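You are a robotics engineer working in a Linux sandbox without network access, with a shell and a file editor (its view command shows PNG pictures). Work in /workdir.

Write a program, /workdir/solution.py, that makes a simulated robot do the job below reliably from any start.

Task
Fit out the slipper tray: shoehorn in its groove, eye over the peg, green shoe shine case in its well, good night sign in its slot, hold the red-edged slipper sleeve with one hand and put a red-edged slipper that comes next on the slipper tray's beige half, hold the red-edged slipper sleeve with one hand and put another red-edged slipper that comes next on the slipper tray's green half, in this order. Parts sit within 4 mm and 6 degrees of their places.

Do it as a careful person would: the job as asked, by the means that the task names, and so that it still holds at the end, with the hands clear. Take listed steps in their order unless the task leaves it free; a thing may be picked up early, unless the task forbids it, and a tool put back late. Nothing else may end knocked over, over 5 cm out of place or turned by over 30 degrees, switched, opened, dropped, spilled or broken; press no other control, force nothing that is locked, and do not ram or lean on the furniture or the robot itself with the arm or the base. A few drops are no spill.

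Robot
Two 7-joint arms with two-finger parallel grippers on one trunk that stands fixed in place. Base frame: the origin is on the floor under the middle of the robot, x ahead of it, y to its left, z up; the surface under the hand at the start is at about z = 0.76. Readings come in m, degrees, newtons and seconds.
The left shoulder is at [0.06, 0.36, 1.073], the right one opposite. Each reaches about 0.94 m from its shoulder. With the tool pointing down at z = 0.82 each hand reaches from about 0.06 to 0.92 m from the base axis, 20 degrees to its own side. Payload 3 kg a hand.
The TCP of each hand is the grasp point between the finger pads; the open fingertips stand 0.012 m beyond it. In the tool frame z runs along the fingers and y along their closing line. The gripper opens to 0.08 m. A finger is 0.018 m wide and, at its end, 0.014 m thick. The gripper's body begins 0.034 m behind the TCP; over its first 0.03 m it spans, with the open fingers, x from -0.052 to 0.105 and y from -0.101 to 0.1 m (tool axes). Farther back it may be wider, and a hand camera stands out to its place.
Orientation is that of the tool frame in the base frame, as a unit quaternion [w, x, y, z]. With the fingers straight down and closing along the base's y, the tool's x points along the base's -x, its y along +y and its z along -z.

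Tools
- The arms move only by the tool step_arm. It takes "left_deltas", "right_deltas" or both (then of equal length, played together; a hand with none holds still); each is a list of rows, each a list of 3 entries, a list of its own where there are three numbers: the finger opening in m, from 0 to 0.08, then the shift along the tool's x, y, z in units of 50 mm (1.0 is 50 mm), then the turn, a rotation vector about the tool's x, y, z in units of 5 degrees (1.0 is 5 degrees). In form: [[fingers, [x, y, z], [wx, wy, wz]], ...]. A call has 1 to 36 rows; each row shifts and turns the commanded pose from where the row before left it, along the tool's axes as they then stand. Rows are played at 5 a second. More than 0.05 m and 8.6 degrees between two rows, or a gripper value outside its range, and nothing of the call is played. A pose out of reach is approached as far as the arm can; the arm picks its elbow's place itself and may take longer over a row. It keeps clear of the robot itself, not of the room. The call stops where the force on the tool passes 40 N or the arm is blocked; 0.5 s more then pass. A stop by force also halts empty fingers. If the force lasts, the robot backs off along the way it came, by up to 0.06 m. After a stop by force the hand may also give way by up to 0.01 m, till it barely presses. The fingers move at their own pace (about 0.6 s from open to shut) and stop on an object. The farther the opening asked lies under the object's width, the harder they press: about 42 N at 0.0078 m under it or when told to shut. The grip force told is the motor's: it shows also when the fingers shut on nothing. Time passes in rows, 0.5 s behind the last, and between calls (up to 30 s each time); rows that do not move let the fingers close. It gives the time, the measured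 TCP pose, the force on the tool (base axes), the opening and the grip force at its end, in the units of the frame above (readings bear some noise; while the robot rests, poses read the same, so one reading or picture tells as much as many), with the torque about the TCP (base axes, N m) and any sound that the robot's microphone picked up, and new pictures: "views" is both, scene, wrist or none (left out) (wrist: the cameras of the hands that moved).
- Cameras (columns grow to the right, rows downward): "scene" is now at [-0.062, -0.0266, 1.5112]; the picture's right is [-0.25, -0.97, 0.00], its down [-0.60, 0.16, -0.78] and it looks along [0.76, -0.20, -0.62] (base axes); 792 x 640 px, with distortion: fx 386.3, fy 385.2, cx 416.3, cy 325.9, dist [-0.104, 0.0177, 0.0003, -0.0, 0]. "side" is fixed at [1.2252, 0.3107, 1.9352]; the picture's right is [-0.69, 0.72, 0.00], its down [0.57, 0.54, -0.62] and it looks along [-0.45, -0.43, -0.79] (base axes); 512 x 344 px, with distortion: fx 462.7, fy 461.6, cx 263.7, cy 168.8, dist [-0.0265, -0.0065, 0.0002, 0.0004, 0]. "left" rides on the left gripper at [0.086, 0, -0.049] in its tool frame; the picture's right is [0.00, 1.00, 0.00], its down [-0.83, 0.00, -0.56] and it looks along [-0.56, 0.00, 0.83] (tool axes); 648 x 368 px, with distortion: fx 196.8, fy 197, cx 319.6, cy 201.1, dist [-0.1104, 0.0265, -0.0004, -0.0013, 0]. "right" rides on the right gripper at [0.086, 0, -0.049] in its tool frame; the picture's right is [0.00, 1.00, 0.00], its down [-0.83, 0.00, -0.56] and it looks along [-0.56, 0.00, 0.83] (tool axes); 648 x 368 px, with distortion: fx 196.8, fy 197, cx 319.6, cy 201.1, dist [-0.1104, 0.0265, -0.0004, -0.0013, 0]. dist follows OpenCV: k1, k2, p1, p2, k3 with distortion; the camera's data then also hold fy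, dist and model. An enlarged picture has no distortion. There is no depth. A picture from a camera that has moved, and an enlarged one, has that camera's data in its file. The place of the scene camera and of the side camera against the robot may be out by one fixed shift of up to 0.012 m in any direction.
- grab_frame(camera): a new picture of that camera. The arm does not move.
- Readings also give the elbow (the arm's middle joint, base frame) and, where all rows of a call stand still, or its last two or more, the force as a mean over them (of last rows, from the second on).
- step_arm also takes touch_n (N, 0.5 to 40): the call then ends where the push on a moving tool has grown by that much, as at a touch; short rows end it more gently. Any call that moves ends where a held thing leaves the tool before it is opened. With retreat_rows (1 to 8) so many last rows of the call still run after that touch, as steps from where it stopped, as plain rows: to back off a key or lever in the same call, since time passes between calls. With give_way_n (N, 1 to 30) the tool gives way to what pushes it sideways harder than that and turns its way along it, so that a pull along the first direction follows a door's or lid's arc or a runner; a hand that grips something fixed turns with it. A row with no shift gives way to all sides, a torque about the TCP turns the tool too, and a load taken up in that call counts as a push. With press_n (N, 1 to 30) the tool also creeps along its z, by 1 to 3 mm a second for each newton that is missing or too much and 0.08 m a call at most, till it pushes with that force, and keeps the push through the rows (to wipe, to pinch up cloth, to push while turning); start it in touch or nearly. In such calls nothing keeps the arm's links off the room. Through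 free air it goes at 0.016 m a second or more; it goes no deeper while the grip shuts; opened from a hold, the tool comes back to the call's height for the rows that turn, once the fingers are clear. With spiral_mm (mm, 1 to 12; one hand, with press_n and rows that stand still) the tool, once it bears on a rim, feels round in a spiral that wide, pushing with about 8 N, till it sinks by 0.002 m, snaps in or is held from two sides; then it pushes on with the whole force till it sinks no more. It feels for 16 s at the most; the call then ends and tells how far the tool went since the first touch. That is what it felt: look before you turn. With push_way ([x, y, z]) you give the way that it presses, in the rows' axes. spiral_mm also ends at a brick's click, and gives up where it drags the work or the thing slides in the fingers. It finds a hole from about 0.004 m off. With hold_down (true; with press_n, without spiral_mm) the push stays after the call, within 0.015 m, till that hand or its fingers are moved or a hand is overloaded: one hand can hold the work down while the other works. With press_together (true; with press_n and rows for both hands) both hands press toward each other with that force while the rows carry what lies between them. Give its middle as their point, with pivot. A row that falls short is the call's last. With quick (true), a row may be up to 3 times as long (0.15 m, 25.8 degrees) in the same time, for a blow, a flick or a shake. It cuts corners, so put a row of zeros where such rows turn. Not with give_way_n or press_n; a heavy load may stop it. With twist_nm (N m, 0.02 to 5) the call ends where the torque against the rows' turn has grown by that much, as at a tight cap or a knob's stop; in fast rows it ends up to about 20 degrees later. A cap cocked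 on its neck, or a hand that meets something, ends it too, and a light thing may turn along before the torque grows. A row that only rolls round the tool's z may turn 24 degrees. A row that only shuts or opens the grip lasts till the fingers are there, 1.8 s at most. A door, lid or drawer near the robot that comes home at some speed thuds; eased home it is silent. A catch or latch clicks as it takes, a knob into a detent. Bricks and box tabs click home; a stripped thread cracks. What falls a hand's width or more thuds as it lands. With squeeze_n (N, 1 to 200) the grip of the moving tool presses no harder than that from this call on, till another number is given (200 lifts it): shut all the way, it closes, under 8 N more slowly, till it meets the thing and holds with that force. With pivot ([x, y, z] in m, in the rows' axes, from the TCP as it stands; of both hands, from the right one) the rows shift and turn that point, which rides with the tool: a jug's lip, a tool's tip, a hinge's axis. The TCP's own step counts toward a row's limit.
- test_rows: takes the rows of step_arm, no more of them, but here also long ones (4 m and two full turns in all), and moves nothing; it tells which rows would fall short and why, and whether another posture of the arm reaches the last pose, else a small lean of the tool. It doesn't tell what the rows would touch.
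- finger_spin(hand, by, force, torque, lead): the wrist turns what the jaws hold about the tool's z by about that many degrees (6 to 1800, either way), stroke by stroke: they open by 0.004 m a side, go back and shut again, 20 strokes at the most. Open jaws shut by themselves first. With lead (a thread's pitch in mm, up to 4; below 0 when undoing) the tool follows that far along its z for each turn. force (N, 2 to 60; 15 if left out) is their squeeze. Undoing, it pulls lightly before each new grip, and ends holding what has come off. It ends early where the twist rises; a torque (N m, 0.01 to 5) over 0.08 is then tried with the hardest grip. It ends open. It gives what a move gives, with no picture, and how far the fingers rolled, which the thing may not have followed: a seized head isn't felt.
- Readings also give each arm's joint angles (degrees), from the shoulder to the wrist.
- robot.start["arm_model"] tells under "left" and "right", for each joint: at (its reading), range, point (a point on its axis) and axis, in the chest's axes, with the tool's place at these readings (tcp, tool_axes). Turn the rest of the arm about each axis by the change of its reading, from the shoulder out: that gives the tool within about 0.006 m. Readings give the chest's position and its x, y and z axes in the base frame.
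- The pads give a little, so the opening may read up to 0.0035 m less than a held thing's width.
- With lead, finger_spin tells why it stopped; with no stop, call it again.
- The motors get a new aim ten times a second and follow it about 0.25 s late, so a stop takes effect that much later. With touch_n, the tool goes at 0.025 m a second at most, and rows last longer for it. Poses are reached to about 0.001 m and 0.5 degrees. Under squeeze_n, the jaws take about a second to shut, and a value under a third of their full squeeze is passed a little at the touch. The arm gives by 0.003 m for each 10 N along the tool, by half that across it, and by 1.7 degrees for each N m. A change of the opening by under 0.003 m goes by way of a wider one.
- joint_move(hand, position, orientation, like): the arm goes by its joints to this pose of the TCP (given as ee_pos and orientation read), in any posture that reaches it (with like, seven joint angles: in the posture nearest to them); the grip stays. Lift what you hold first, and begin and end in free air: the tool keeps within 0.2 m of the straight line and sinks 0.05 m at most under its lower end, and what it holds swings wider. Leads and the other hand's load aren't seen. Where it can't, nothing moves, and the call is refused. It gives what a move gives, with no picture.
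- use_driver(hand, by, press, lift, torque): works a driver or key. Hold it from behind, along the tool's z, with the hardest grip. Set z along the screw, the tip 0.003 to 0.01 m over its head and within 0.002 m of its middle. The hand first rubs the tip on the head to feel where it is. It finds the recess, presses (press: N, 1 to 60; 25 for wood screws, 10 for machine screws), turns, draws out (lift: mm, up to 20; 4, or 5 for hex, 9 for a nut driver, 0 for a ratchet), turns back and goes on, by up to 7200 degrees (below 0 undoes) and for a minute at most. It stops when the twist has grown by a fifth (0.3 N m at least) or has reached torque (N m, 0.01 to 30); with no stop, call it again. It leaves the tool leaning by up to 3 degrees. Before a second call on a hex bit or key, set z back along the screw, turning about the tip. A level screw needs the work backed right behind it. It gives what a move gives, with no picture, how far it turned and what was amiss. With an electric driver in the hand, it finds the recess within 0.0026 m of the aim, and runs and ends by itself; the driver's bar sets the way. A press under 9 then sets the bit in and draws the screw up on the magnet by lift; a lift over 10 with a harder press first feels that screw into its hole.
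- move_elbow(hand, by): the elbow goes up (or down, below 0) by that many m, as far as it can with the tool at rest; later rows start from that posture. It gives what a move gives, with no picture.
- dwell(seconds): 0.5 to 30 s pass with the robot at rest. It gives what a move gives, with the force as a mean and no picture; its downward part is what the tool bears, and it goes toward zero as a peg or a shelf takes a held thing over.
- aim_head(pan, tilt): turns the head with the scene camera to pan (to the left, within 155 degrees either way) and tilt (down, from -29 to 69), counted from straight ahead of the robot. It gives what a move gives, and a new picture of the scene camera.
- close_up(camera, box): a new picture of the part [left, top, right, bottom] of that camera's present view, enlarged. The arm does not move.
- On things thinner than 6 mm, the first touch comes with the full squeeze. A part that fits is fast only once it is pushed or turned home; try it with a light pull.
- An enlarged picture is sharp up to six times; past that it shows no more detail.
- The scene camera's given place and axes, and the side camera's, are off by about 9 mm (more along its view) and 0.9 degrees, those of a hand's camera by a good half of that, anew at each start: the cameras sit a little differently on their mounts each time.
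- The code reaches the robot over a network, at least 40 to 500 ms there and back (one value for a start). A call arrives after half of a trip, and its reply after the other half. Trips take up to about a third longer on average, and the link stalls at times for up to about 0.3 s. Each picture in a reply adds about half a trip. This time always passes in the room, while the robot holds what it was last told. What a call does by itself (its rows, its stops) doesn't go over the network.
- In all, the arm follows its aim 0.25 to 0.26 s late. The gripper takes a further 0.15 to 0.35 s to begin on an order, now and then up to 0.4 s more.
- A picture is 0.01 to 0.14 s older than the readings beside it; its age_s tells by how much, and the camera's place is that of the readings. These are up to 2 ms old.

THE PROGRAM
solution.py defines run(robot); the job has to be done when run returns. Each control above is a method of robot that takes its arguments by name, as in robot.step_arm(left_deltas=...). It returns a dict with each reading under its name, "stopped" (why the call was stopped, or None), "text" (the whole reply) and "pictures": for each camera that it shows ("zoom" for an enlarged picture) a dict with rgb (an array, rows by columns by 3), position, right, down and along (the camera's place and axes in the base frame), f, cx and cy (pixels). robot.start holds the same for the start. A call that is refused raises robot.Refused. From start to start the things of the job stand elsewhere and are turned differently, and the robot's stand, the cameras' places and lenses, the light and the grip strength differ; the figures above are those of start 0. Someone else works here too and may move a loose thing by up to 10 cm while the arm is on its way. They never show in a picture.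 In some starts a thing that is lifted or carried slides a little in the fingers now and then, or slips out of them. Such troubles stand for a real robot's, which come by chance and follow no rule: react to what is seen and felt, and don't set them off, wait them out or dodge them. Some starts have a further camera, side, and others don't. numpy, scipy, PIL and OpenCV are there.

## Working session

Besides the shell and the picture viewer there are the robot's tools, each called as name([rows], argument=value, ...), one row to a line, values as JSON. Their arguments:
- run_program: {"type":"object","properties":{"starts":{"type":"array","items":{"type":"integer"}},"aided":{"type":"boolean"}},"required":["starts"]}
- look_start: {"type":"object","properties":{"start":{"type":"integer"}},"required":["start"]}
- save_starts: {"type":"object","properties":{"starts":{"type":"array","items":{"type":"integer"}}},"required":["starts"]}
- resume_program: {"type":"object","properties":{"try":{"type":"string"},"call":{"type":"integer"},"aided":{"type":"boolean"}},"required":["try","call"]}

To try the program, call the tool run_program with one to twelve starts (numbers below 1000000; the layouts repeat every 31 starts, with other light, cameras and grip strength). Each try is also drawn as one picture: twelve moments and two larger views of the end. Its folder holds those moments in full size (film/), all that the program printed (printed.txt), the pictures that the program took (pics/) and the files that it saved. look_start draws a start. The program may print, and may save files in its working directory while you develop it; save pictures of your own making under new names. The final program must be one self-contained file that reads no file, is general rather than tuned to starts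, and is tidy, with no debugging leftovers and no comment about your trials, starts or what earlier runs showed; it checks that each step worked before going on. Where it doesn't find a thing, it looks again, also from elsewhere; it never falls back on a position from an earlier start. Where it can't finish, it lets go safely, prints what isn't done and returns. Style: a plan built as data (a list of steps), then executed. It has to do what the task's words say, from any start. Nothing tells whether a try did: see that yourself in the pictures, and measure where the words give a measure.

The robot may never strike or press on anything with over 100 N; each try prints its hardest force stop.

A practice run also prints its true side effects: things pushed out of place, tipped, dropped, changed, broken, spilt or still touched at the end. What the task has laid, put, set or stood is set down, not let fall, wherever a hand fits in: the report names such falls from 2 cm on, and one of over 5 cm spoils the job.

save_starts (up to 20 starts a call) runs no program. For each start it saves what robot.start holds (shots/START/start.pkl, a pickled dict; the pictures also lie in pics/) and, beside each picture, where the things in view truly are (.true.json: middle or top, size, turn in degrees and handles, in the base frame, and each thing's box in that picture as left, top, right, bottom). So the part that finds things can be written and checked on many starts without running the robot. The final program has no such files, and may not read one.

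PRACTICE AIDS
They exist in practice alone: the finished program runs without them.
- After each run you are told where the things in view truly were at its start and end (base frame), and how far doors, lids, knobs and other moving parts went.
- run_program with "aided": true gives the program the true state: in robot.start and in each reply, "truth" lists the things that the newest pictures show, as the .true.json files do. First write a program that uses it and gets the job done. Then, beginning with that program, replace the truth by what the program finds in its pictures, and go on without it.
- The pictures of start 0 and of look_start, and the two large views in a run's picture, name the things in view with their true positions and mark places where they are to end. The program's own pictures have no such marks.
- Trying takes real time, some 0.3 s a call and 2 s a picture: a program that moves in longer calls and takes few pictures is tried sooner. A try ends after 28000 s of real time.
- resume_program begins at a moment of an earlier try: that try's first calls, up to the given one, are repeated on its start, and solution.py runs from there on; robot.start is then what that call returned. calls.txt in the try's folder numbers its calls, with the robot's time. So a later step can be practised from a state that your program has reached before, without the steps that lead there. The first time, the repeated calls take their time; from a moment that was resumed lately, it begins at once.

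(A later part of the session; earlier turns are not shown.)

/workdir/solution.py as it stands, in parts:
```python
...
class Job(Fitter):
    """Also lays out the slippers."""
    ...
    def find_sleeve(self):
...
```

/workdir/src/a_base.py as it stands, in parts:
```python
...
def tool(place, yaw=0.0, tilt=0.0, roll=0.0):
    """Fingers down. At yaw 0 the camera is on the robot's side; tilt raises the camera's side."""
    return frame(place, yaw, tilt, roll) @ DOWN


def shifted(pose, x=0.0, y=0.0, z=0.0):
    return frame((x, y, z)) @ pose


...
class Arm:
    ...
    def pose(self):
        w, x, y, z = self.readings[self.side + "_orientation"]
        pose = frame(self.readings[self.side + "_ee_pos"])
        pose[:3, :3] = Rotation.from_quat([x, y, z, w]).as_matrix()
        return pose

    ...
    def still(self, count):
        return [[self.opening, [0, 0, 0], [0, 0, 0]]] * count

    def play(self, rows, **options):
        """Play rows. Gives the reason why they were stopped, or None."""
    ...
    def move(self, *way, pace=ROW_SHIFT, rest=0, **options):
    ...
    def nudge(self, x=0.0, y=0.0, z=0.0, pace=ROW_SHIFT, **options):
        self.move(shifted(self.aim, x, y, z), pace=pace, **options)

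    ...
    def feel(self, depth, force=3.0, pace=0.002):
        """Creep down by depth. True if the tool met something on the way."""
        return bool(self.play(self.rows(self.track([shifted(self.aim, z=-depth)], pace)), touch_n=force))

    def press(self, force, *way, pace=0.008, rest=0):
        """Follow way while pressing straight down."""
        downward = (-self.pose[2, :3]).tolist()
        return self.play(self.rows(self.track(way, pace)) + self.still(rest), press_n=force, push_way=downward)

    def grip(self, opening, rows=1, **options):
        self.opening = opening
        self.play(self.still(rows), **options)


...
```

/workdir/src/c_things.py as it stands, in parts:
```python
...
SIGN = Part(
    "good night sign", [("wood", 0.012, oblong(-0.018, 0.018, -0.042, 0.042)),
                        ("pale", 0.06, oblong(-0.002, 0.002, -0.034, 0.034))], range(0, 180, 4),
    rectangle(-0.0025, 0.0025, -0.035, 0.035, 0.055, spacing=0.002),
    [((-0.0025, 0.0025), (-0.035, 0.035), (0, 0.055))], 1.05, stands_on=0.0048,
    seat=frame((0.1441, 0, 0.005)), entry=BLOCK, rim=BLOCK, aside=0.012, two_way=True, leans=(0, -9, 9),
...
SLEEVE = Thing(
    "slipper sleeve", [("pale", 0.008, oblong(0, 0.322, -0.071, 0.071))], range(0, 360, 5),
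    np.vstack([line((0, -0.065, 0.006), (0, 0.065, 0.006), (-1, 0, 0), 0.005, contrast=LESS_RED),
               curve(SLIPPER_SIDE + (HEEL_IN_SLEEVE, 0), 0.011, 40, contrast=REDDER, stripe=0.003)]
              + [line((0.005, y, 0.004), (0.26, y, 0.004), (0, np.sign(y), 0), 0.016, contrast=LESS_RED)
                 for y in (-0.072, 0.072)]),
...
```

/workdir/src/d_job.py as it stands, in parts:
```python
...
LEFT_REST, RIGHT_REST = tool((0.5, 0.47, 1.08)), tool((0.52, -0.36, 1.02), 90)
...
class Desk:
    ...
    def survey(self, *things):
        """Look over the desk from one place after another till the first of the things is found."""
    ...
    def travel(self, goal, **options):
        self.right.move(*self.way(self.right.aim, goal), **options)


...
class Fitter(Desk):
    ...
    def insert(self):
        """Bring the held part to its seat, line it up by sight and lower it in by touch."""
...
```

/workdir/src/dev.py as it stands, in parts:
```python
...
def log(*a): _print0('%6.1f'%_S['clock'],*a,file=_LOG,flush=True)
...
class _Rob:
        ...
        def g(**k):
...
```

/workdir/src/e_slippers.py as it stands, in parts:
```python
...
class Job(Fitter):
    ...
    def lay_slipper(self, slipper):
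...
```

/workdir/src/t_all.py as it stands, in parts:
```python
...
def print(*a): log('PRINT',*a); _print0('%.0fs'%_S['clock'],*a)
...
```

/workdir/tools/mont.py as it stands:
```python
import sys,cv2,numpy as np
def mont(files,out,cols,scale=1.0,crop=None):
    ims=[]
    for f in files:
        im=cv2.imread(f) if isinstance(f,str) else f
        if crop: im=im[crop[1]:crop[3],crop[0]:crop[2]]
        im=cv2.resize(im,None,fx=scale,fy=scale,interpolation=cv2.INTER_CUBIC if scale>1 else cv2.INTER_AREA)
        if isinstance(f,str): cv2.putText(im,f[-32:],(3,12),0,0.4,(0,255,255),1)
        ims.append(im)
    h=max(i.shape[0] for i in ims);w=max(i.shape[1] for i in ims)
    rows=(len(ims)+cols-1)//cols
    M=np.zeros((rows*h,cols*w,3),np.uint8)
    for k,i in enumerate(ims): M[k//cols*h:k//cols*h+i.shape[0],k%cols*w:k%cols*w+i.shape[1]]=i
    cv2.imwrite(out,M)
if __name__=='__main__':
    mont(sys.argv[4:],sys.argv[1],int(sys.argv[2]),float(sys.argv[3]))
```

```bash
cd /workdir; cat > tools/s.sh <<'E'
#!/bin/bash
# s.sh run from-pattern n [grep -v pattern]
awk -v p="$2" '$0~p{f=1} f' /workdir/runs/$1/log.txt | sed -e 's/ q \[[^]]*\]//' -e 's/  */ /g' -e 's/\[ /[/g' -e 's,STOP stopped in,STOP,' -e 's,the force on the tool changed by as mu[a-z]*,touch,' -e 's,(right hand): ,,' -e 's/<g[<a-z_]*//' -e 's/<lay_slipper[<a-z_]*//' -e 's/^ *//' -e 's/ mid \[[^]]*\]//' -e 's/PRINT hold the sleeve and put a slipper on the/PRINT/' | grep -vE "${4:-^$}" | cut -c1-${W:-150} | head -${3:-60}
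E
chmod +x tools/s.sh; tools/s.sh 027_start14 "== hold" 150 "SLEEVE|travel|redness|trim|check_tray|spot"
```

```text
120.5 == hold the sleeve and put a slipper on the beige half
133.7 #84 move<hold_sleeve l 15 [592.1 348.1 804.5 -90.3 0.2 0.1] F [0.8, 0.0, 0.3] w30.4/0.0 
133.7 fit hold_sleeve #85 share 0.90 change [-0.3 0.2 0. -0. -0. -0.1] at [589.5 64.2 759.8 0. -0. 89.6]
136.0 #86 feel<hold_sleeve l 9 [591.6 348.3 790.5 -90.2 0.2 0.1] F [0.2, -0.8, 2.1] w30.4/0.0 STOP row 6 (left hand): touch 
137.5 #87 press<hold_sleeve l 4 [591.5 348.3 790.1 -90.2 0.2 0.2] F [0.0, 0.6, 5.1] w30.4/0.0 
144.2 #88 press<hold_sleeve l 6 [591.5 347.9 790.2 -90.2 -0.2 -0.2] F [0.2, -0.2, 5.7] w1.6/0.0 
147.0 #89 move<hold_sleeve l 10 [590.7 417.6 867.6 -90.3 0.2 -0. ] F [-0.1, 0.5, 0.1] w1.6/0.0 
148.5 fit find_heel #92 share 0.90 change [-0. 1.7 0.2 -0. -5. -0.5] at [589.6 184.4 763.3 3.9 -3.9 89.2]
148.5 -- find_heel heel [589.6 184.4 763.3 0. 0. 89.2]
148.5 SLIP heel [590. 184. 771.] toe [590. 423. 829.] yaw 90.0 roll 0
148.5 SLIP heel [589. 185. 765.] toe [590. 424.5 821.5] yaw 89.8 roll 0
148.5 -- is_bare False heel [589.6 184.4 763.3 0. 0. 89.2]
150.5 #93 move<drag_heel r 2 [587.6 120.5 799. -91.1 30.2 -0.3] F [-0.2, 0.9, 0.0] w1.6/0.0 
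152.8 #94 move<drag_heel r 7 [588.6 198. 797.4 -90.8 30.1 0. ] F [0.4, 0.0, 0.0] w1.6/0.0 
154.9 #95 feel<drag_heel r 13 [589.8 198.7 788.7 -90.9 30. 0.1] F [0.0, 0.8, 1.3] w1.6/0.0 STOP row 7 touch 
156.5 #96 press<drag_heel r 4 [589.8 198.3 786.8 -90.8 30.1 0.2] F [-0.3, 0.9, 6.8] w1.6/0.0 
160.8 #97 press<drag_heel r 18 [589.8 95.7 786.6 -90.7 30.1 0.2] F [-0.7, 2.8, 5.9] w1.6/0.0 
162.1 #98 move<drag_heel r 3 [589.8 84. 803.7 -91. 30. 0.1] F [0.3, 0.4, 0.3] w1.6/0.0 
163.7 fit find_heel #101 share 1.00 change [0.1 -0. -0.1 -0. 2. -0.5] at [589.1 75.6 763. -1.6 1.6 88.7]
163.7 -- find_heel heel [589.1 75.6 763. 0. 0. 88.7]
163.7 SLIP heel [589. 76. 770.] toe [593. 322. 775.5] yaw 89.1 roll -2
163.7 SLIP heel [589. 81.5 763. ] toe [594. 327. 765.5] yaw 88.8 roll 0
163.7 -- is_bare True heel [589.1 75.6 763. 0. 0. 88.7]
170.0 fit pinch_heel #104 share 1.00 change [0.2 -0.1 3.4 -1.2 4.9 0.2] at [589.2 75.7 766.4 -4.7 3. 88.9]
171.8 #105 move<pinch_heel r 2 [589.2 78.2 787.2 88.7 0.1 0.1] F [0.2, -0.6, 0.6] w1.6/79.2 
175.9 #108 feel<pinch_heel r 8 [589.1 79.4 782.8 88.8 0. 0.2] F [0.3, -0.5, 2.0] w1.6/79.2 STOP row 7 touch 
175.9 PRINT beige half: the fingers met something on their way down to the heel
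177.4 #109 move<regroup<carry_out r 4 [589.3 79.6 849.1 88.7 0. 0.2] F [-0.1, 0.2, -0.2] w1.6/79.2 
182.9 fit find_heel #112 share 1.00 change [-0.5 0.8 -0.1 -0. 2. -0.4] at [588.4 76.3 763. -1.6 1.6 88.5]
182.9 -- find_heel heel [588.4 76.3 763. 0. 0. 88.5]
182.9 SLIP heel [588. 76.5 770. ] toe [593. 322.5 775.5] yaw 88.8 roll -2
182.9 SLIP heel [589. 81.5 763. ] toe [594. 328. 765.] yaw 88.8 roll 0
182.9 -- is_bare True heel [588.4 76.3 763. 0. 0. 88.5]
189.2 fit pinch_heel #115 share 1.00 change [0.1 0. 3.1 -1.2 4.2 0.3] at [588.4 76.4 766.1 -4.2 2.4 88.7]
191.1 #116 move<pinch_heel r 2 [588.8 78.7 787.9 88.5 0.2 0.1] F [0.1, -0.3, 0.8] w1.6/79.8 
193.4 #117 feel<pinch_heel r 8 [588.4 79.6 781.6 88.7 0.2 0.2] F [-0.1, -0.6, 1.8] w1.6/79.9 STOP row 8 touch 
193.4 PRINT beige half: the fingers met something on their way down to the heel
194.9 #118 move<regroup<carry_out r 4 [588.6 79.3 848.5 88.7 0.2 -0. ] F [-0.3, -0.2, -0.4] w1.6/79.8 
200.6 fit find_heel #121 share 1.00 change [-0. 0.4 -0.1 -0. 2. -0.2] at [587.9 76.4 763. -1.5 1.5 88.5]
200.6 -- find_heel heel [587.9 76.4 763. 0. 0. 88.6]
200.6 SLIP heel [588. 77. 770.] toe [592.5 323. 775.5] yaw 89.0 roll -2
200.6 SLIP heel [589. 82.5 763. ] toe [594. 328.5 765. ] yaw 88.8 roll 0
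200.6 -- is_bare True heel [587.9 76.4 763. 0. 0. 88.6]
206.9 fit pinch_heel #124 share 1.00 change [0. -0.1 3.5 -1.2 4.8 0.3] at [588. 76.4 766.5 -4.6 2.9 88.8]
208.8 #125 move<pinch_heel r 2 [589.1 79.3 788.3 88.5 -0.1 -0.1] F [-0.2, -0.4, 0.4] w1.6/80.0 
212.1 #127 feel<pinch_heel r 8 [587.4 78.7 776.3 88.5 -0.1 -0.2] F [0.1, 0.9, 0.6] w1.6/80.0 
214.4 #128 grip<pinch_heel r 4 [587.5 78.7 776.7 88.7 -0.1 -0.2] F [-0.7, -0.5, -0.4] w1.6/70.7 
214.4 -- pinch_heel heel [588. 76.4 766.5 0. 0. 88.8]
216.2 #129 move<draw_out r 3 [587.6 69.2 791.8 88.7 -0.1 -0.2] F [-0.5, -0.8, 0.5] w1.6/69.6 
218.8 #130 move<draw_out r 9 [588.6 -44.3 845.8 88.7 -0.2 0.1] F [0.3, -0.5, 0.0] w1.6/68.7 
221.8 #131 move<draw_out r 9 [587.7 -194.2 941.7 88.9 0.1 -0.2] F [0.7, 0.2, 0.6] w1.6/68.2 
225.3 #132 move<spread r 13 [845.2 -281.5 943.5 89. -0.2 0. ] F [1.1, 0.9, 0.9] w1.6/68.3 
225.3 fit gauge_slipper #134 share 0.51 change [-2.5 0.8 -1.8 1.6 -1.1 1.3] at [844.3 -287.4 930.1 -13.1 16.2 89.1]
225.3 -- gauge_slipper heel [588. 76.4 766.5 0. 0. 88.8]
225.3 SLIP heel [845. -279.5 944. ] toe [852. -95.5 779. ] yaw 87.8 roll -2
225.3 SLIP heel [588. 83. 763.] toe [593.5 329. 765. ] yaw 88.7 roll 0
229.5 #135 move<spread r 13 [846.9 -297.3 785.3 87.2 -0.2 0.1] F [0.2, -1.1, 0.1] w1.6/68.8 
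229.5 fit gauge_slipper #137 share 0.87 change [-1. -0.6 0.3 -0.6 5.7 -0.9] at [846.4 -304.2 773.1 -6.2 5.5 87.6]
229.5 -- gauge_slipper heel [588. 76.4 766.5 0. 0. 88.8]
229.5 SLIP heel [847. -297.5 781. ] toe [860. -51. 770.] yaw 87.0 roll -2
229.5 SLIP heel [588. 83. 763.] toe [593.5 329. 765. ] yaw 88.7 roll 0
231.3 #138 move<spread r 1 [846.1 -299.1 783.1 88.1 0.2 0.1] F [0.3, 0.5, -0.1] w1.6/68.8 
232.8 #139 feel<spread r 4 [846.2 -299.4 777.9 88.1 0.2 0.1] F [-0.2, -0.3, 0.9] w1.6/68.8 
234.5 #140 grip<spread r 3 [846.1 -299.4 778. 88.5 0.2 0.1] F [-0.1, -0.2, 0.7] w1.6/80.1 
235.9 #141 move<nudge<spread r 3 [847.2 -299.1 827.5 88.5 0.2 0.1] F [0.8, 0.2, 0.9] w1.6/80.1 
237.6 fit lies_right #144 share 1.00 change [6.7 -0.8 -6.9 0.6 0.2 -0.4] at [846.8 -299.7 758.5 0.2 0.9 88.1]
237.6 -- lies_right False heel [846.8 -299.7 758.5 0.2 0.9 88.1]
237.6 SLIP heel [846. -299. 768.] toe [853.5 -53. 770. ] yaw 88.3 roll 0
237.6 SLIP heel [588. 83.5 763. ] toe [593.5 330. 765. ] yaw 88.7 roll 0
237.6 PRINT beige half: the slipper for the beige half does not lie right
239.4 #145 move<regroup<carry_out r 1 [811.4 -210. 922.8 90. 19.8 -0.2] F [-1.1, -0.7, 0.3] w1.6/80.1 
245.0 fit find_heel #148 share 1.00 change [-1.4 -0.2 -0.2 0. 4.8 -0.2] at [846. -299.1 762.9 -3.7 3.8 87.8]
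245.0 -- find_heel heel [846. -299.1 762.9 0. 0. 87.9]
245.0 SLIP heel [846. -299. 768.] toe [853.5 -53. 770. ] yaw 88.3 roll 0
245.0 SLIP heel [588. 83.5 763. ] toe [593. 330. 765.] yaw 88.8 roll 0
245.0 -- is_bare True heel [846. -299.1 762.9 0. 0. 87.9]
251.3 fit pinch_heel #151 share 1.00 change [0.1 -0. 0.5 0.2 5.2 0.2] at [846.1 -298.9 763.4 -3.9 4.3 88.1]
253.5 #152 move<pinch_heel r 3 [845.8 -295.2 785.2 88.2 0.3 -0. ] F [-0.3, -0.4, -0.1] w1.6/80.3 
256.8 #154 feel<pinch_heel r 8 [846.3 -296.8 777.2 88.2 0.2 -0. ] F [-0.9, 0.4, 0.0] w1.6/80.3 STOP row 8 touch 
259.1 #155 grip<pinch_heel r 4 [846.5 -297. 777.4 88.4 -0.2 0. ] F [0.1, 0.5, 0.7] w1.6/71.3 
259.1 -- pinch_heel heel [846.1 -298.9 763.4 0. 0. 88.2]
260.2 #156 move<draw_out r 2 [846.3 -296.5 792.5 88.2 -0.2 0. ] F [0.4, 0.2, -0.1] w1.6/71.3 
262.3 #157 move<draw_out r 4 [845.6 -296.7 846.8 88.2 -0.2 -0.1] F [-0.6, 0.1, 0.2] w1.6/69.0 
264.6 #158 move<draw_out r 5 [845.9 -296.4 941.7 88.2 0.3 -0.2] F [0.0, -0.1, -0.3] w1.6/68.0 
266.0 #159 move<spread r 3 [846. -281.9 942.4 88.3 -0.2 -0.2] F [-0.3, 0.2, 0.2] w1.6/68.0 
266.0 fit gauge_slipper #161 share 0.57 change [-2.6 0.7 -1.9 1.5 0.6 -0.9] at [845.2 -288. 929. -14.8 17.1 86.1]
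266.0 -- gauge_slipper heel [846.1 -298.9 763.4 0. 0. 88.2]
266.0 SLIP heel [846. -281. 939.] toe [851. -93. 779.] yaw 88.5 roll 0
266.0 SLIP heel [588. 83.5 763. ] toe [593. 330. 765.] yaw 88.8 roll 0
270.1 #162 move<spread r 13 [846.3 -298.2 785.4 89.2 -0.2 0. ] F [0.2, -0.3, 0.0] w1.6/68.0 
270.1 fit gauge_slipper #164 share 1.00 change [6.6 0.1 2. -0.1 -4.5 0.3] at [845.7 -297.7 774.7 2. -2.2 88.5]
270.1 -- gauge_slipper heel [846.1 -298.9 763.4 0. 0. 88.2]
270.1 SLIP heel [846. -299. 778.] toe [847. -53. 770.] yaw 89.8 roll 0
270.1 SLIP heel [588. 83.5 763. ] toe [593. 330. 765.] yaw 88.8 roll 0
272.1 #165 move<spread r 2 [847. -304.8 783.3 89.2 -0.2 -0.1] F [0.4, 0.2, -0.3] w1.6/68.0 
274.5 #167 feel<spread r 4 [845.6 -305.5 777.7 89.4 -0.2 0. ] F [0.3, -0.8, 0.5] w1.6/68.3 
276.2 #168 grip<spread r 3 [845.6 -305.4 777.6 89.4 -0.2 0. ] F [0.4, 0.0, -0.2] w1.6/79.8 
277.5 #169 move<nudge<spread r 3 [844.7 -305.4 827.3 89.2 -0.2 0. ] F [-0.1, 0.5, -0.3] w1.6/79.8 
279.2 fit lies_right #172 share 1.00 change [-1.4 -1.8 -6.9 0.6 0.4 0.8] at [846.7 -306.4 758.3 0.3 0.7 89.5]
279.2 -- lies_right True heel [846.7 -306.4 758.3 0.3 0.7 89.5]
279.2 SLIP heel [846. -305. 768.] toe [847.5 -59. 770. ] yaw 89.7 roll 0
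279.2 SLIP heel [588. 84. 763.] toe [593. 330. 765.] yaw 88.8 roll 0
279.2 SLIP heel [846. -305. 768.] toe [847.5 -59. 770. ] yaw 89.7 roll 0
279.2 SLIP heel [588. 84. 763.] toe [593. 330. 765.] yaw 88.8 roll 0
279.2 == hold the sleeve and put a slipper on the green half
285.6 fit find_heel #175 share 1.00 change [-1.9 0.5 -0.3 0. 7.8 -1.1] at [588.3 84.6 762.8 -6.1 6.1 88.4]
285.6 -- find_heel heel [588.3 84.6 762.8 0. 0. 88.6]
285.6 SLIP heel [846. -305. 768.] toe [847.5 -59. 770. ] yaw 89.7 roll 0
285.6 SLIP heel [588. 84. 763.] toe [593. 330. 765.] yaw 88.8 roll 0
285.6 -- is_bare True heel [588.3 84.6 762.8 0. 0. 88.6]
291.9 fit pinch_heel #178 share 1.00 change [-1. -0.1 -3.9 0.1 5.4 0.2] at [588.4 83.7 758.9 -4.1 4.3 88.8]
294.1 #179 move<pinch_heel r 3 [589.3 86.7 780.8 88.5 -0.2 0. ] F [-0.2, -0.3, 0.5] w1.6/79.5 
296.8 #181 feel<pinch_heel r 8 [588.2 87.1 777. 88.5 -0.2 0. ] F [0.3, 0.5, 1.0] w1.6/79.5 STOP row 5 touch 
296.8 PRINT green half: the fingers met something on their way down to the heel
298.5 #182 move<regroup<carry_out r 4 [588.3 86.8 850.9 88.5 -0.2 0. ] F [-0.3, -0.4, 0.5] w1.6/79.5 
304.1 fit find_heel #185 share 1.00 change [-2.1 0.2 -0.4 0. 7.4 -0.2] at [588.2 83.5 762.7 -5.7 5.8 88.5]
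304.1 -- find_heel heel [588.2 83.5 762.7 0. 0. 88.7]
304.1 SLIP heel [846. -305. 768.] toe [847.5 -59. 770. ] yaw 89.7 roll 0
304.1 SLIP heel [588. 84. 763.] toe [593. 330. 765.] yaw 88.8 roll 0
304.1 -- is_bare True heel [588.2 83.5 762.7 0. 0. 88.7]
310.4 fit pinch_heel #188 share 1.00 change [0.1 -0. -4. 0.2 5.5 0. ] at [588.2 83.6 758.7 -4.1 4.5 88.6]
312.5 #189 move<pinch_heel r 3 [587.8 87.8 781. 88.8 0.3 0.2] F [0.3, 0.4, 0.6] w1.6/79.8 
316.7 #192 feel<pinch_heel r 8 [588.1 86.2 772.3 88.8 0.3 0.2] F [-0.1, 0.1, 0.4] w1.6/79.8 STOP row 8 touch 
319.0 #193 grip<pinch_heel r 4 [588.3 86.1 772.6 88.8 0.3 0.2] F [-0.4, 0.8, -0.2] w1.6/70.7 
319.0 -- pinch_heel heel [588.2 83.6 758.7 0. 0. 88.7]
321.0 #194 move<draw_out r 3 [587. 76.4 787.3 88.8 0.3 -0. ] F [0.2, 0.2, -0.2] w1.6/69.9 
323.6 #195 move<draw_out r 9 [586.5 -41. 841.4 88.7 0.3 0.2] F [0.4, -0.5, 0.9] w1.6/69.8 
326.4 #196 move<draw_out r 10 [586.3 -195.2 936.1 88.8 0.2 0.1] F [0.9, 0.2, -0.5] w1.6/69.1 
328.9 #197 move<spread r 9 [714.7 -279.2 940.9 88.4 0.1 -0.2] F [0.9, -1.1, 0.7] w1.6/69.1 
328.9 fit gauge_slipper #199 share 0.47 change [-1.4 0. -0.7 -2.8 -3.4 -1.7] at [714.6 -283.8 928.2 -15.4 10.7 86.5]
328.9 -- gauge_slipper heel [588.2 83.6 758.7 0. 0. 88.7]
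328.9 SLIP heel [846. -305. 768.] toe [847.5 -59. 770. ] yaw 89.7 roll 0
328.9 SLIP heel [715. -277.5 938. ] toe [718.5 -89.5 779. ] yaw 88.9 roll 0
333.0 #200 move<spread r 13 [715. -298.4 784.8 88.4 0.1 -0.2] F [0.0, 0.4, 0.2] w1.6/69.1 
333.0 fit gauge_slipper #202 share 1.00 change [4.7 -0.1 1.3 -0.1 -4.8 -0.2] at [715.2 -296.6 773.4 1.8 -2.4 88.2]
333.0 -- gauge_slipper heel [588.2 83.6 758.7 0. 0. 88.7]
333.0 SLIP heel [846. -305. 768.] toe [847.5 -59. 770. ] yaw 89.7 roll 0
333.0 SLIP heel [715. -298.5 777. ] toe [721. -52. 770.] yaw 88.6 roll 0
335.5 #203 move<spread r 3 [714.5 -310.1 782.4 88.4 -0.2 0.1] F [0.6, -0.1, -1.2] w1.6/69.0 
337.4 #204 feel<spread r 4 [714.5 -310.3 779.3 88.3 -0.2 0.1] F [0.6, -0.5, 0.8] w1.6/68.3 STOP row 4 touch 
339.1 #205 grip<spread r 3 [714.5 -310.3 779.2 88.4 -0.2 0.1] F [-0.9, -0.2, 0.5] w1.6/80.0 
340.4 #206 move<nudge<spread r 3 [714.7 -309.6 829.5 88.4 -0.2 0.1] F [-0.3, 0.1, -0.4] w1.6/80.0 
342.1 fit lies_right #209 share 1.00 change [-3.3 -0.2 -6.3 -0.1 1.7 0.4] at [714.7 -311.8 760.4 -1.1 1.2 88.5]
342.1 -- lies_right True heel [714.7 -311.8 760.4 -1.1 1.2 88.5]
342.1 SLIP heel [846. -305. 768.] toe [847.5 -59. 770. ] yaw 89.7 roll 0
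342.1 SLIP heel [715. -310. 771.] toe [721. -64. 770.] yaw 88.6 roll 0
342.1 SLIP heel [846. -305. 768.] toe [847.5 -59. 770. ] yaw 89.7 roll 0
342.1 SLIP heel [715. -310. 771.] toe [721. -64. 770.] yaw 88.6 roll 0
342.1 PRINT The slipper tray is fitted out.
342.1 == bring the hands clear
```

```bash
cd /workdir; tools/s.sh 027_start13 "== hold" 62 "SLEEVE|travel|trim|check_tray|spot|regroup|hold_sleeve|-- find|move<pinch"; echo; tools/s.sh 027_start18 "== hold" 44 "SLEEVE|travel|trim|check_tray|spot|regroup|hold_sleeve|-- find|move<pinch|redness"
```

```text
151.3 == hold the sleeve and put a slipper on the beige half
180.2 fit find_heel #112 share 0.96 change [0.6 1. 0.1 -0. -3.2 -0.5] at [589.3 27.5 763.5 2.5 -2.5 89.2]
180.2 SLIP heel [589. 27.5 770.5] toe [592.5 269.5 816. ] yaw 89.2 roll 1
180.2 SLIP heel [589. 28.5 764. ] toe [592.5 270.5 807.5] yaw 89.2 roll 0
180.2 redness [3. 6. 1. 5. 6. 5.]
180.2 -- is_bare False heel [589.3 27.5 763.5 0. 0. 89.2]
182.6 #113 move<drag_heel r 2 [589.5 -37.7 798.4 -90.6 30.3 -0.1] F [0.2, -0.4, -0.3] w1.7/0.0 
184.8 #114 move<drag_heel r 7 [588.3 42.1 798.1 -90.7 30.1 -0.1] F [0.5, -0.7, -0.1] w1.7/0.0 
187.0 #115 feel<drag_heel r 13 [588.6 41.8 788.6 -90.6 30.1 -0.1] F [0.3, -0.4, 1.0] w1.7/0.0 STOP row 7 touch 
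188.6 #116 press<drag_heel r 4 [589.3 42. 787.1 -90.6 30.2 0. ] F [-1.1, 0.1, 6.6] w1.7/0.0 
192.8 #117 press<drag_heel r 17 [588. -54.6 786.6 -90.4 30.3 0.2] F [-0.1, 1.4, 8.4] w0.8/0.0 
194.2 #118 move<drag_heel r 3 [586.9 -65.4 803.6 -91. 30.2 0.1] F [-0.2, -0.4, 0.3] w0.8/0.0 
195.8 fit find_heel #121 share 0.88 change [0.4 1.1 -0.1 -0. 2.7 -1.2] at [587.7 -71.7 763.2 -2.1 2.1 88. ]
195.8 SLIP heel [588. -71.5 771. ] toe [591.5 174.5 775.5] yaw 89.2 roll -2
195.8 SLIP heel [589. -70. 763.] toe [591. 176. 765.] yaw 89.5 roll 0
195.8 redness [5. 5. 6. 5. 6. 6.]
195.8 -- is_bare False heel [587.7 -71.7 763.2 0. 0. 88. ]
197.9 #122 move<drag_heel r 2 [584.9 -138.4 796.6 -92.3 29.8 -0.4] F [-0.5, -1.0, -0.5] w0.8/0.0 
200.1 #123 move<drag_heel r 7 [588.5 -56.3 796.3 -92.1 30.1 0. ] F [0.2, -0.1, 0.1] w0.8/0.0 
202.1 #124 feel<drag_heel r 13 [587.9 -57.6 788.1 -92.1 30.1 0. ] F [-0.2, 0.1, 1.1] w0.8/0.0 STOP row 6 touch 
203.6 #125 press<drag_heel r 4 [588. -57.3 787.4 -92. 30.2 0.1] F [-0.8, 0.3, 7.0] w0.8/0.0 
205.4 #126 press<drag_heel r 5 [588. -81.7 787.7 -91.9 30.3 0.3] F [0.0, 1.1, 6.5] w0.8/0.0 
206.8 #127 move<drag_heel r 3 [587.8 -91.9 804.1 -92.1 30.1 0. ] F [0.7, 0.1, 0.8] w0.8/0.0 
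208.4 fit find_heel #130 share 0.54 change [2.6 -0.8 -0. 0. 0.1 3.2] at [634. -104.7 763.3 -0.1 0.1 115.2]
211.0 fit find_heel #133 share 0.31 change [0.6 4. -0. 0. 0.6 -6.8] at [630.3 30. 763.3 -0.5 0.4 100.9]
213.6 fit find_heel #136 share 0.88 change [0.3 4.5 -0. -0. 0.9 -6. ] at [589.2 -96.3 763.3 -0.7 0.7 89.7]
213.6 SLIP heel [589. -97. 771.] toe [592. 149. 775.5] yaw 89.3 roll -2
213.6 SLIP heel [589. -96. 763.] toe [591. 150. 765.] yaw 89.5 roll 0
213.6 redness [7. 5. 7. 5. 6. 5.]
213.6 -- is_bare True heel [589.2 -96.3 763.3 0. 0. 89.7]
220.2 fit pinch_heel #139 share 0.67 change [0.1 0.2 -0.3 1.6 0.6 -0.3] at [589. -96.3 763. 0.8 1.7 89.3]
226.3 #143 feel<pinch_heel r 8 [588.5 -93. 783.9 89. 0.2 -0.5] F [-0.6, -0.3, 1.5] w0.8/80.2 STOP row 5 touch 
226.3 PRINT beige half: the fingers met something on their way down to the heel
233.5 fit find_heel #147 share 0.92 change [-1.2 -0.1 0. -0. 0.2 -1. ] at [588.1 -96.5 763.3 -0.1 0.1 88.4]
233.5 SLIP heel [589. -95.5 771. ] toe [593.5 150.5 775. ] yaw 89.0 roll -2
233.5 SLIP heel [589. -94.5 763. ] toe [592.5 151.5 765. ] yaw 89.2 roll 0
233.5 redness [7. 5. 6. 4. 1. 5.]
233.5 -- is_bare True heel [588.1 -96.5 763.3 0. 0. 88.4]
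240.1 fit pinch_heel #150 share 0.68 change [-0.3 0.3 0. -1.1 -0.4 -0.4] at [587.7 -96.8 763.4 -0.6 -1.1 88. ]
245.0 #153 feel<pinch_heel r 8 [588.2 -94.3 783.1 88.4 0.1 0.2] F [0.0, -0.6, 1.5] w0.8/80.0 STOP row 4 touch 
245.0 PRINT beige half: the fingers met something on their way down to the heel
252.2 fit find_heel #157 share 0.83 change [-0.9 0.8 -0.1 0. 2.7 -0.4] at [586.9 -99.7 763.2 -2.1 2.2 87.5]
252.2 SLIP heel [587.5 -95. 771. ] toe [594.5 151. 775. ] yaw 88.4 roll -2
252.2 SLIP heel [588. -94.5 763. ] toe [593. 152. 765.] yaw 88.8 roll 0
252.2 redness [6. 6. 7. 6. 6. 5.]
252.2 -- is_bare True heel [586.9 -99.7 763.2 0. 0. 87.5]
258.8 fit pinch_heel #160 share 0.62 change [0. 0.9 1.5 -1.6 5.2 -1. ] at [585.9 -99.6 764.8 -5.2 2.9 86.4]
265.2 #164 feel<pinch_heel r 8 [585.2 -95.5 782. 86.6 -0.4 0.1] F [0.4, 0.2, 0.4] w0.8/79.8 STOP row 7 touch 
265.2 PRINT beige half: the fingers met something on their way down to the heel
272.4 fit find_heel #168 share 0.81 change [-2.5 0.3 -0.1 0. 1.8 -0.8] at [583.7 -99. 763.2 -1.4 1.5 85.6]
272.4 SLIP heel [586. -94.5 771. ] toe [595. 151.5 775. ] yaw 87.9 roll -2
272.4 SLIP heel [587. -93.5 763. ] toe [593.5 152.5 765. ] yaw 88.5 roll 0
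272.4 redness [6. 6. 6. 4. 3. 5.]
272.4 -- is_bare True heel [583.7 -99. 763.2 0. 0. 85.6]
279.1 fit pinch_heel #171 share 0.67 change [0.2 -1.1 -2.7 1. -1.3 1.2] at [584.8 -98.9 760.6 1.8 -0.3 86.8]
283.1 #173 feel<pinch_heel r 8 [585.3 -96.4 779.6 86.5 0.1 0.1] F [0.7, -0.2, 0.7] w0.8/79.8 STOP row 5 touch 
283.1 PRINT beige half: the fingers met something on their way down to the heel
290.4 fit find_heel #177 share 0.78 change [-2.5 -1.2 -0.1 0. 2.3 0.8] at [585.1 -97.4 763.2 -1.7 1.8 87.5]
290.4 SLIP heel [585. -93. 771.] toe [596. 152.5 775. ] yaw 87.4 roll -2
290.4 SLIP heel [586. -92. 763.] toe [594.5 153.5 765. ] yaw 88.0 roll 0
290.4 redness [6. 5. 5. 5. 5. 5.]
290.4 -- is_bare True heel [585.1 -97.4 763.2 0. 0. 87.6]

120.7 == hold the sleeve and put a slipper on the beige half
148.9 fit find_heel #97 share 0.99 change [-1. -0.2 0.2 0. -4.1 -0.2] at [589.6 77.9 763.8 3.2 -3.3 89.5]
148.9 SLIP heel [590. 79. 764.] toe [590. 320.5 812. ] yaw 90.0 roll 0
148.9 SLIP heel [590. 78.5 771. ] toe [590. 319. 820.] yaw 90.0 roll 0
148.9 -- is_bare False heel [589.6 77.9 763.8 0. 0. 89.6]
150.8 #98 move<drag_heel r 2 [586.7 12.9 797.9 -90.4 29.7 -0. ] F [-1.4, 0.0, 1.4] w1.8/0.0 
152.9 #99 move<drag_heel r 7 [589.7 90.3 798.4 -90.5 29.7 -0.1] F [0.1, 0.6, -0.3] w1.8/0.0 
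155.1 #100 feel<drag_heel r 13 [589.3 91.2 788.5 -90.5 29.7 -0.1] F [-0.1, -0.2, 1.5] w1.8/0.0 STOP row 7 touch 
156.6 #101 press<drag_heel r 4 [589.7 91.5 786.8 -90.4 29.7 -0. ] F [-1.7, -0.2, 6.4] w1.8/0.0 
160.8 #102 press<drag_heel r 17 [589.3 -5.7 786.7 -90.3 29.8 0.1] F [0.6, 2.3, 5.6] w1.8/0.0 
162.1 #103 move<drag_heel r 3 [588.3 -17.4 801.9 -90.3 29.8 0.1] F [0.5, -0.2, -0.2] w1.8/0.0 
163.6 fit find_heel #106 share 1.00 change [0.3 0.3 -0. -0. 1.7 -0.9] at [587. -23.8 763.6 -1.3 1.3 88.7]
163.6 SLIP heel [587. -23. 770.] toe [592. 223. 775.5] yaw 88.8 roll -2
163.6 SLIP heel [588. -19. 763.] toe [593. 227. 766.] yaw 88.8 roll 0
163.6 -- is_bare True heel [587. -23.8 763.6 0. 0. 88.7]
169.8 fit pinch_heel #109 share 0.99 change [0.4 -0.1 3.8 -1.2 3.9 -0.4] at [587.1 -23.4 767.5 -3.9 2.1 88.3]
174.0 #111 feel<pinch_heel r 8 [587. -19.4 781.9 88.5 -0.3 0.2] F [0.2, -0.9, 1.6] w1.8/80.1 STOP row 8 touch 
176.8 #112 grip<pinch_heel r 4 [587.3 -18.7 783.9 88.4 -0.2 0.1] F [-0.9, -0.1, 5.7] w1.8/62.7 
176.8 -- pinch_heel heel [587.1 -23.4 767.5 0. 0. 88.3]
178.2 #113 move<draw_out r 3 [587. -29.4 797.4 88.4 -0.1 -0.2] F [0.7, -0.5, -0.4] w1.8/62.6 
181.1 #114 move<draw_out r 9 [586. -142.5 853. 88.4 -0.3 0.2] F [0.1, 0.0, 0.3] w1.8/51.2 STOP row 9 the held thing left the tool; the comma 
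181.1 PRINT beige half: the right arm did not arrive: stopped in row 9 the held thing left the tool; the commanded pose is now the measured one
189.3 fit find_heel #119 share 1.00 change [-0.3 -0.4 -0.1 -0. 3.6 0.2] at [583.2 -147.6 763.5 -2.8 2.8 88.5]
189.3 SLIP heel [583. -146.5 767. ] toe [590.5 99. 773. ] yaw 88.3 roll 0
189.3 SLIP heel [589. -19. 763.] toe [593.5 227. 765. ] yaw 89.0 roll 0
189.3 -- is_bare True heel [583.2 -147.6 763.5 0. 0. 88.5]
195.6 fit pinch_heel #122 share 1.00 change [0.2 0. 1.1 -0.2 4.2 -0.3] at [583.2 -147.5 764.6 -3.4 3.2 88.2]
198.7 #124 feel<pinch_heel r 8 [582.7 -144.7 787. 88.1 0.1 -0.4] F [0.5, -0.6, 1.7] w1.8/79.8 STOP row 2 touch 
198.7 PRINT beige half: the fingers met something on their way down to the heel
205.7 fit find_heel #128 share 1.00 change [-1. -0.2 -0.2 -0. 3.9 0.2] at [583.4 -147.5 763.5 -3. 3.1 88.4]
205.7 SLIP heel [583. -146.5 767. ] toe [590.5 99. 773. ] yaw 88.3 roll 0
205.7 SLIP heel [589. -19. 763.] toe [593.5 227. 765. ] yaw 89.0 roll 0
205.7 -- is_bare True heel [583.4 -147.5 763.5 0. 0. 88.4]
212.0 fit pinch_heel #131 share 1.00 change [0.3 -0. 0.9 -0.1 4. -0.2] at [583.4 -147.2 764.4 -3.2 3.1 88.2]
216.1 #134 feel<pinch_heel r 8 [583.1 -144.6 787.1 88.5 0.2 -0. ] F [0.0, 0.8, 1.0] w1.8/79.9 STOP row 2 touch 
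216.1 PRINT beige half: the fingers met something on their way down to the heel
223.1 fit find_heel #138 share 1.00 change [-1.5 0. -0.1 -0. 3.7 0.2] at [583.3 -147.7 763.5 -2.9 2.9 88.4]
223.1 SLIP heel [583. -146.5 767. ] toe [590.5 99. 773. ] yaw 88.3 roll 0
223.1 SLIP heel [589. -19. 763.] toe [593.5 227. 765. ] yaw 89.0 roll 0
223.1 -- is_bare True heel [583.3 -147.7 763.5 0. 0. 88.4]
229.3 fit pinch_heel #141 share 1.00 change [0.2 0. 1.2 -0.2 4.3 -0.2] at [583.3 -147.5 764.7 -3.5 3.3 88.2]
233.4 #144 feel<pinch_heel r 8 [583.9 -144.6 787.1 88.3 -0. -0.3] F [-0.2, -0.3, 1.4] w1.8/79.8 STOP row 2 touch 
233.4 PRINT beige half: the fingers met something on their way down to the heel
240.4 fit find_heel #148 share 1.00 change [-0.9 -0. -0.2 -0. 3.6 0.3] at [583.3 -147.4 763.5 -2.8 2.9 88.5]
```

```bash
cd /workdir; tools/s.sh 027_start13 "== hold" 400 | grep -E "SLEEVE|hold_sleeve|return_sleeve" | (head -9; tail -4) ; tools/s.sh 027_start14 "== hold" 400 | grep -E "SLEEVE" | head -2;  tools/s.sh 027_start18 "== hold" 400 | grep -E "SLEEVE" | head -2; ls runs/027_start13/film; python3 tools/mont.py /tmp/a.png 3 1.0 runs/027_start13/film/0[5-9]*.png runs/027_start13/film/10*.png; python3 -c "
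import cv2; print(cv2.imread('/tmp/a.png').shape)"
```

```text
165.0 #104 move<hold_sleeve l 15 [592.2 199.3 804.7 -90.2 0.2 -0. ] F [-0.4, 0.5, 0.4] w29.6/0.0 
165.0 fit hold_sleeve #105 share 0.89 change [0.1 -0.2 0. -0. -0. 0. ] at [589.9 -86.1 760.1 0. -0. 89.7]
167.5 #106 feel<hold_sleeve l 9 [592.8 199.5 790.3 -90.2 0.1 0.1] F [-0.8, -0.5, 2.1] w29.6/0.0 STOP row 6 (left hand): touch 
169.1 #107 press<hold_sleeve l 4 [592.5 199.7 789.8 -90.2 0. 0.2] F [-0.9, 0.1, 6.4] w29.6/0.0 
175.9 #108 press<hold_sleeve l 6 [592.4 199.8 789.9 -90.4 -0.1 0.2] F [0.5, 0.1, 7.2] w1.7/0.0 
178.7 #109 move<hold_sleeve l 10 [592.9 269.2 868.5 -89.8 0. -0.3] F [-0.4, -0.4, 0.2] w1.7/0.0 
180.2 SLEEVE [0.592, 0.15, 0.806] [[652, -1, 781], [656, 301, 832], [529, 301, 835], [527, 0, 783]]
195.8 SLEEVE [0.589, 0.062, 0.775] [[657, -89, 774], [650, 220, 779], [523, 217, 786], [522, -87, 774]]
213.6 SLEEVE [0.589, 0.036, 0.774] [[658, -115, 772], [651, 194, 781], [523, 191, 785], [518, -114, 768]]
148.5 SLEEVE [0.591, 0.297, 0.81] [[646, 146, 787], [658, 448, 838], [525, 446, 842], [536, 146, 788]]
163.7 SLEEVE [0.593, 0.305, 0.794] [[661, 436, 844], [534, 453, 824], [519, 165, 766], [652, 156, 767]]
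148.9 SLEEVE [0.591, 0.201, 0.808] [[652, 51, 783], [656, 352, 838], [526, 351, 839], [530, 51, 785]]
163.6 SLEEVE [0.591, 0.208, 0.795] [[660, 336, 848], [534, 358, 827], [516, 67, 763], [653, 59, 776]]
00_0s.png
01_18s.png
02_41s.png
03_74s.png
04_90s.png
05_110s.png
06_132s.png
07_160s.png
08_189s.png
09_240s.png
10_281s.png
11_320s.png
(800, 1920, 3)
```

```bash
cd /workdir; python3 - <<'E'
import sys; sys.path.insert(0,'tools')
from mont import mont
mont(['runs/027_start13/film/08_189s.png','runs/027_start13/film/09_240s.png'],'/tmp/a.png',2,2.5,crop=(130,150,390,330))
E
grep -E " l [0-9]" runs/027_start13/log.txt | tail -5 | sed -e 's/ q \[[^]]*\]//' -e 's/  */ /g' | cut -c1-170; grep -E "w[0-9.]+/" runs/027_start13/log.txt | awk '{for(i=1;i<=NF;i++) if($i~/^w[0-9]/) print $i}' | cut -d/ -f1 | uniq -c; ls runs/027_start13/pics | head -3
```

```text
 310.4 #186 move<return_sleeve<withdraw l 10 [590.7 198.5 803.8 -90. 0. -0.3] F [0.2, -0.3, 0.0] w0.8/1.7 
 312.5 #187 feel<return_sleeve<withdraw l 7 [591. 197.1 787.7 -90. -0.1 -0.4] F [0.0, 0.0, 1.1] w0.8/1.7 STOP stopped in row 7 (left hand): the force on the tool changed 
 314.3 #188 grip<return_sleeve<withdraw l 3 [591. 197.1 787.7 -90. -0.1 -0.4] F [1.0, 0.5, -0.4] w40.1/1.7 
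 315.7 #189 move<nudge<return_sleeve l 3 [591.8 196.1 886.6 -89.9 0. -0.3] F [0.1, 0.2, -0.8] w40.1/1.7 
 317.5 #190 move<withdraw<carry_out l 5 [ 591.5 198.7 1081.7 -90. -0.1 -0.4] F [-0.6, -0.4, -0.3] w40.1/1.7 
     67 w80.0
      3 w29.6
      7 w1.7
     45 w0.8
      4 w40.1
000_left.json
000_left.png
000_right.json
```

View /tmp/a.png

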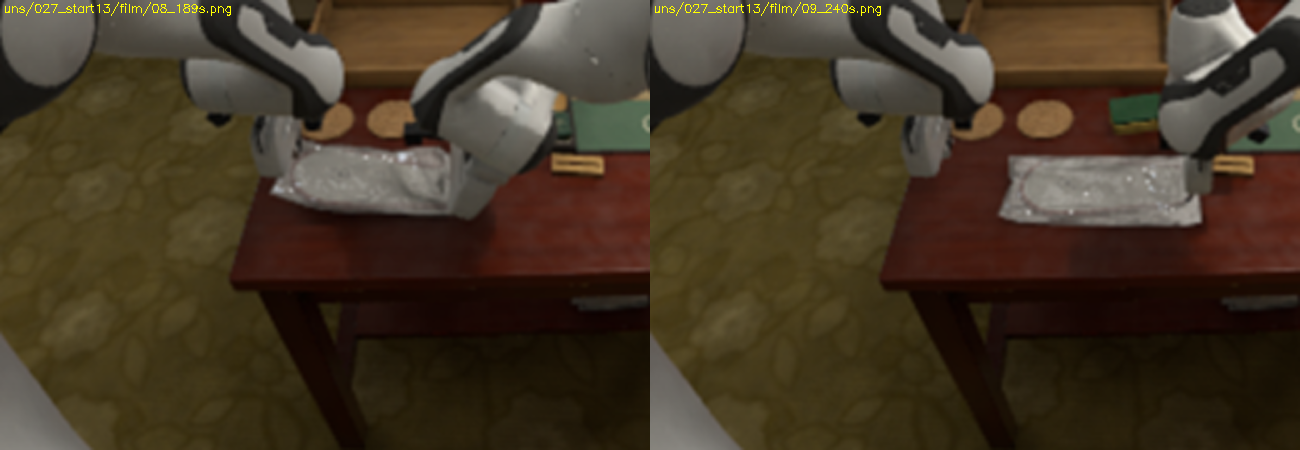

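```bash
cd /workdir; cat > src/t_pinch.py <<'E'
def run(robot):
    _S['lag']=0
    job=Job(_Rob(robot)); R,L=job.right,job.left
    try:
        L.move(LEFT_REST); job.survey(SLEEVE,SIGN); R.opening=0.
        S=job.find_sleeve()
        job.travel(S@tool((0.075,0,0.05),180)); R.feel(0.03,pace=0.004)
        R.play(R.still(6),press_n=28,hold_down=True)
        for name,op,x,y,yaw,force in (('base',0.03,0.284,0,180,6),('50',0.05,0.284,0,180,6),('along',0.05,0.265,0,90,6),('70',0.07,0.275,0,180,6),('hard',0.03,0.284,0,180,14),('corner',0.04,0.303,0.045,135,8),('side',0.03,0.29,0.056,90,8),('base',0.03,0.284,0,180,6)):
            L.opening=op; spot=S@tool((x,y,0.05),yaw)
            L.move(shifted(spot,z=0.08),spot); L.feel(0.045,pace=0.005); z=L.pose[2,3]
            L.press(force,rest=4); L.opening=0.; L.press(force,rest=6); w0=L.width
            out=[]
            try:
                L.nudge(0,0.0,0.05,pace=0.015)
                for k in range(14):
                    L.move(shifted(L.aim,0,0.003,0.001),rest=3); F=L.readings['left_wrist_force']; out.append('%.0f/%.1f'%(norm(F),L.width*1e3))
                    if norm(F)>13 or L.width<w0-0.0007: break
            except Setback as e: out.append('X %.1f'%(L.width*1e3))
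            print(name,'z%.0f w%.1f g%.0f'%(z*1e3,w0*1e3,L.readings['left_grip_force']),' '.join(out))
            if len(out)<3 or 1: L.move(S@tool((x,y,0.05),yaw),pace=0.015) if L.width>w0-0.0005 else 0
            L.grip(0.04,rows=3); L.nudge(z=0.06)
        L.grip(0.,rows=5); print('empty',L.width)
    except Exception: print(_tb.format_exc())
E
cat src/a_base.py src/b_sight.py src/c_things.py src/d_job.py src/e_*.py src/dev.py src/t_pinch.py > solution.py; python3 -c "
import os; os.chdir('/tmp'); exec(open('/workdir/solution.py').read())"
```

```text
(no output)
```

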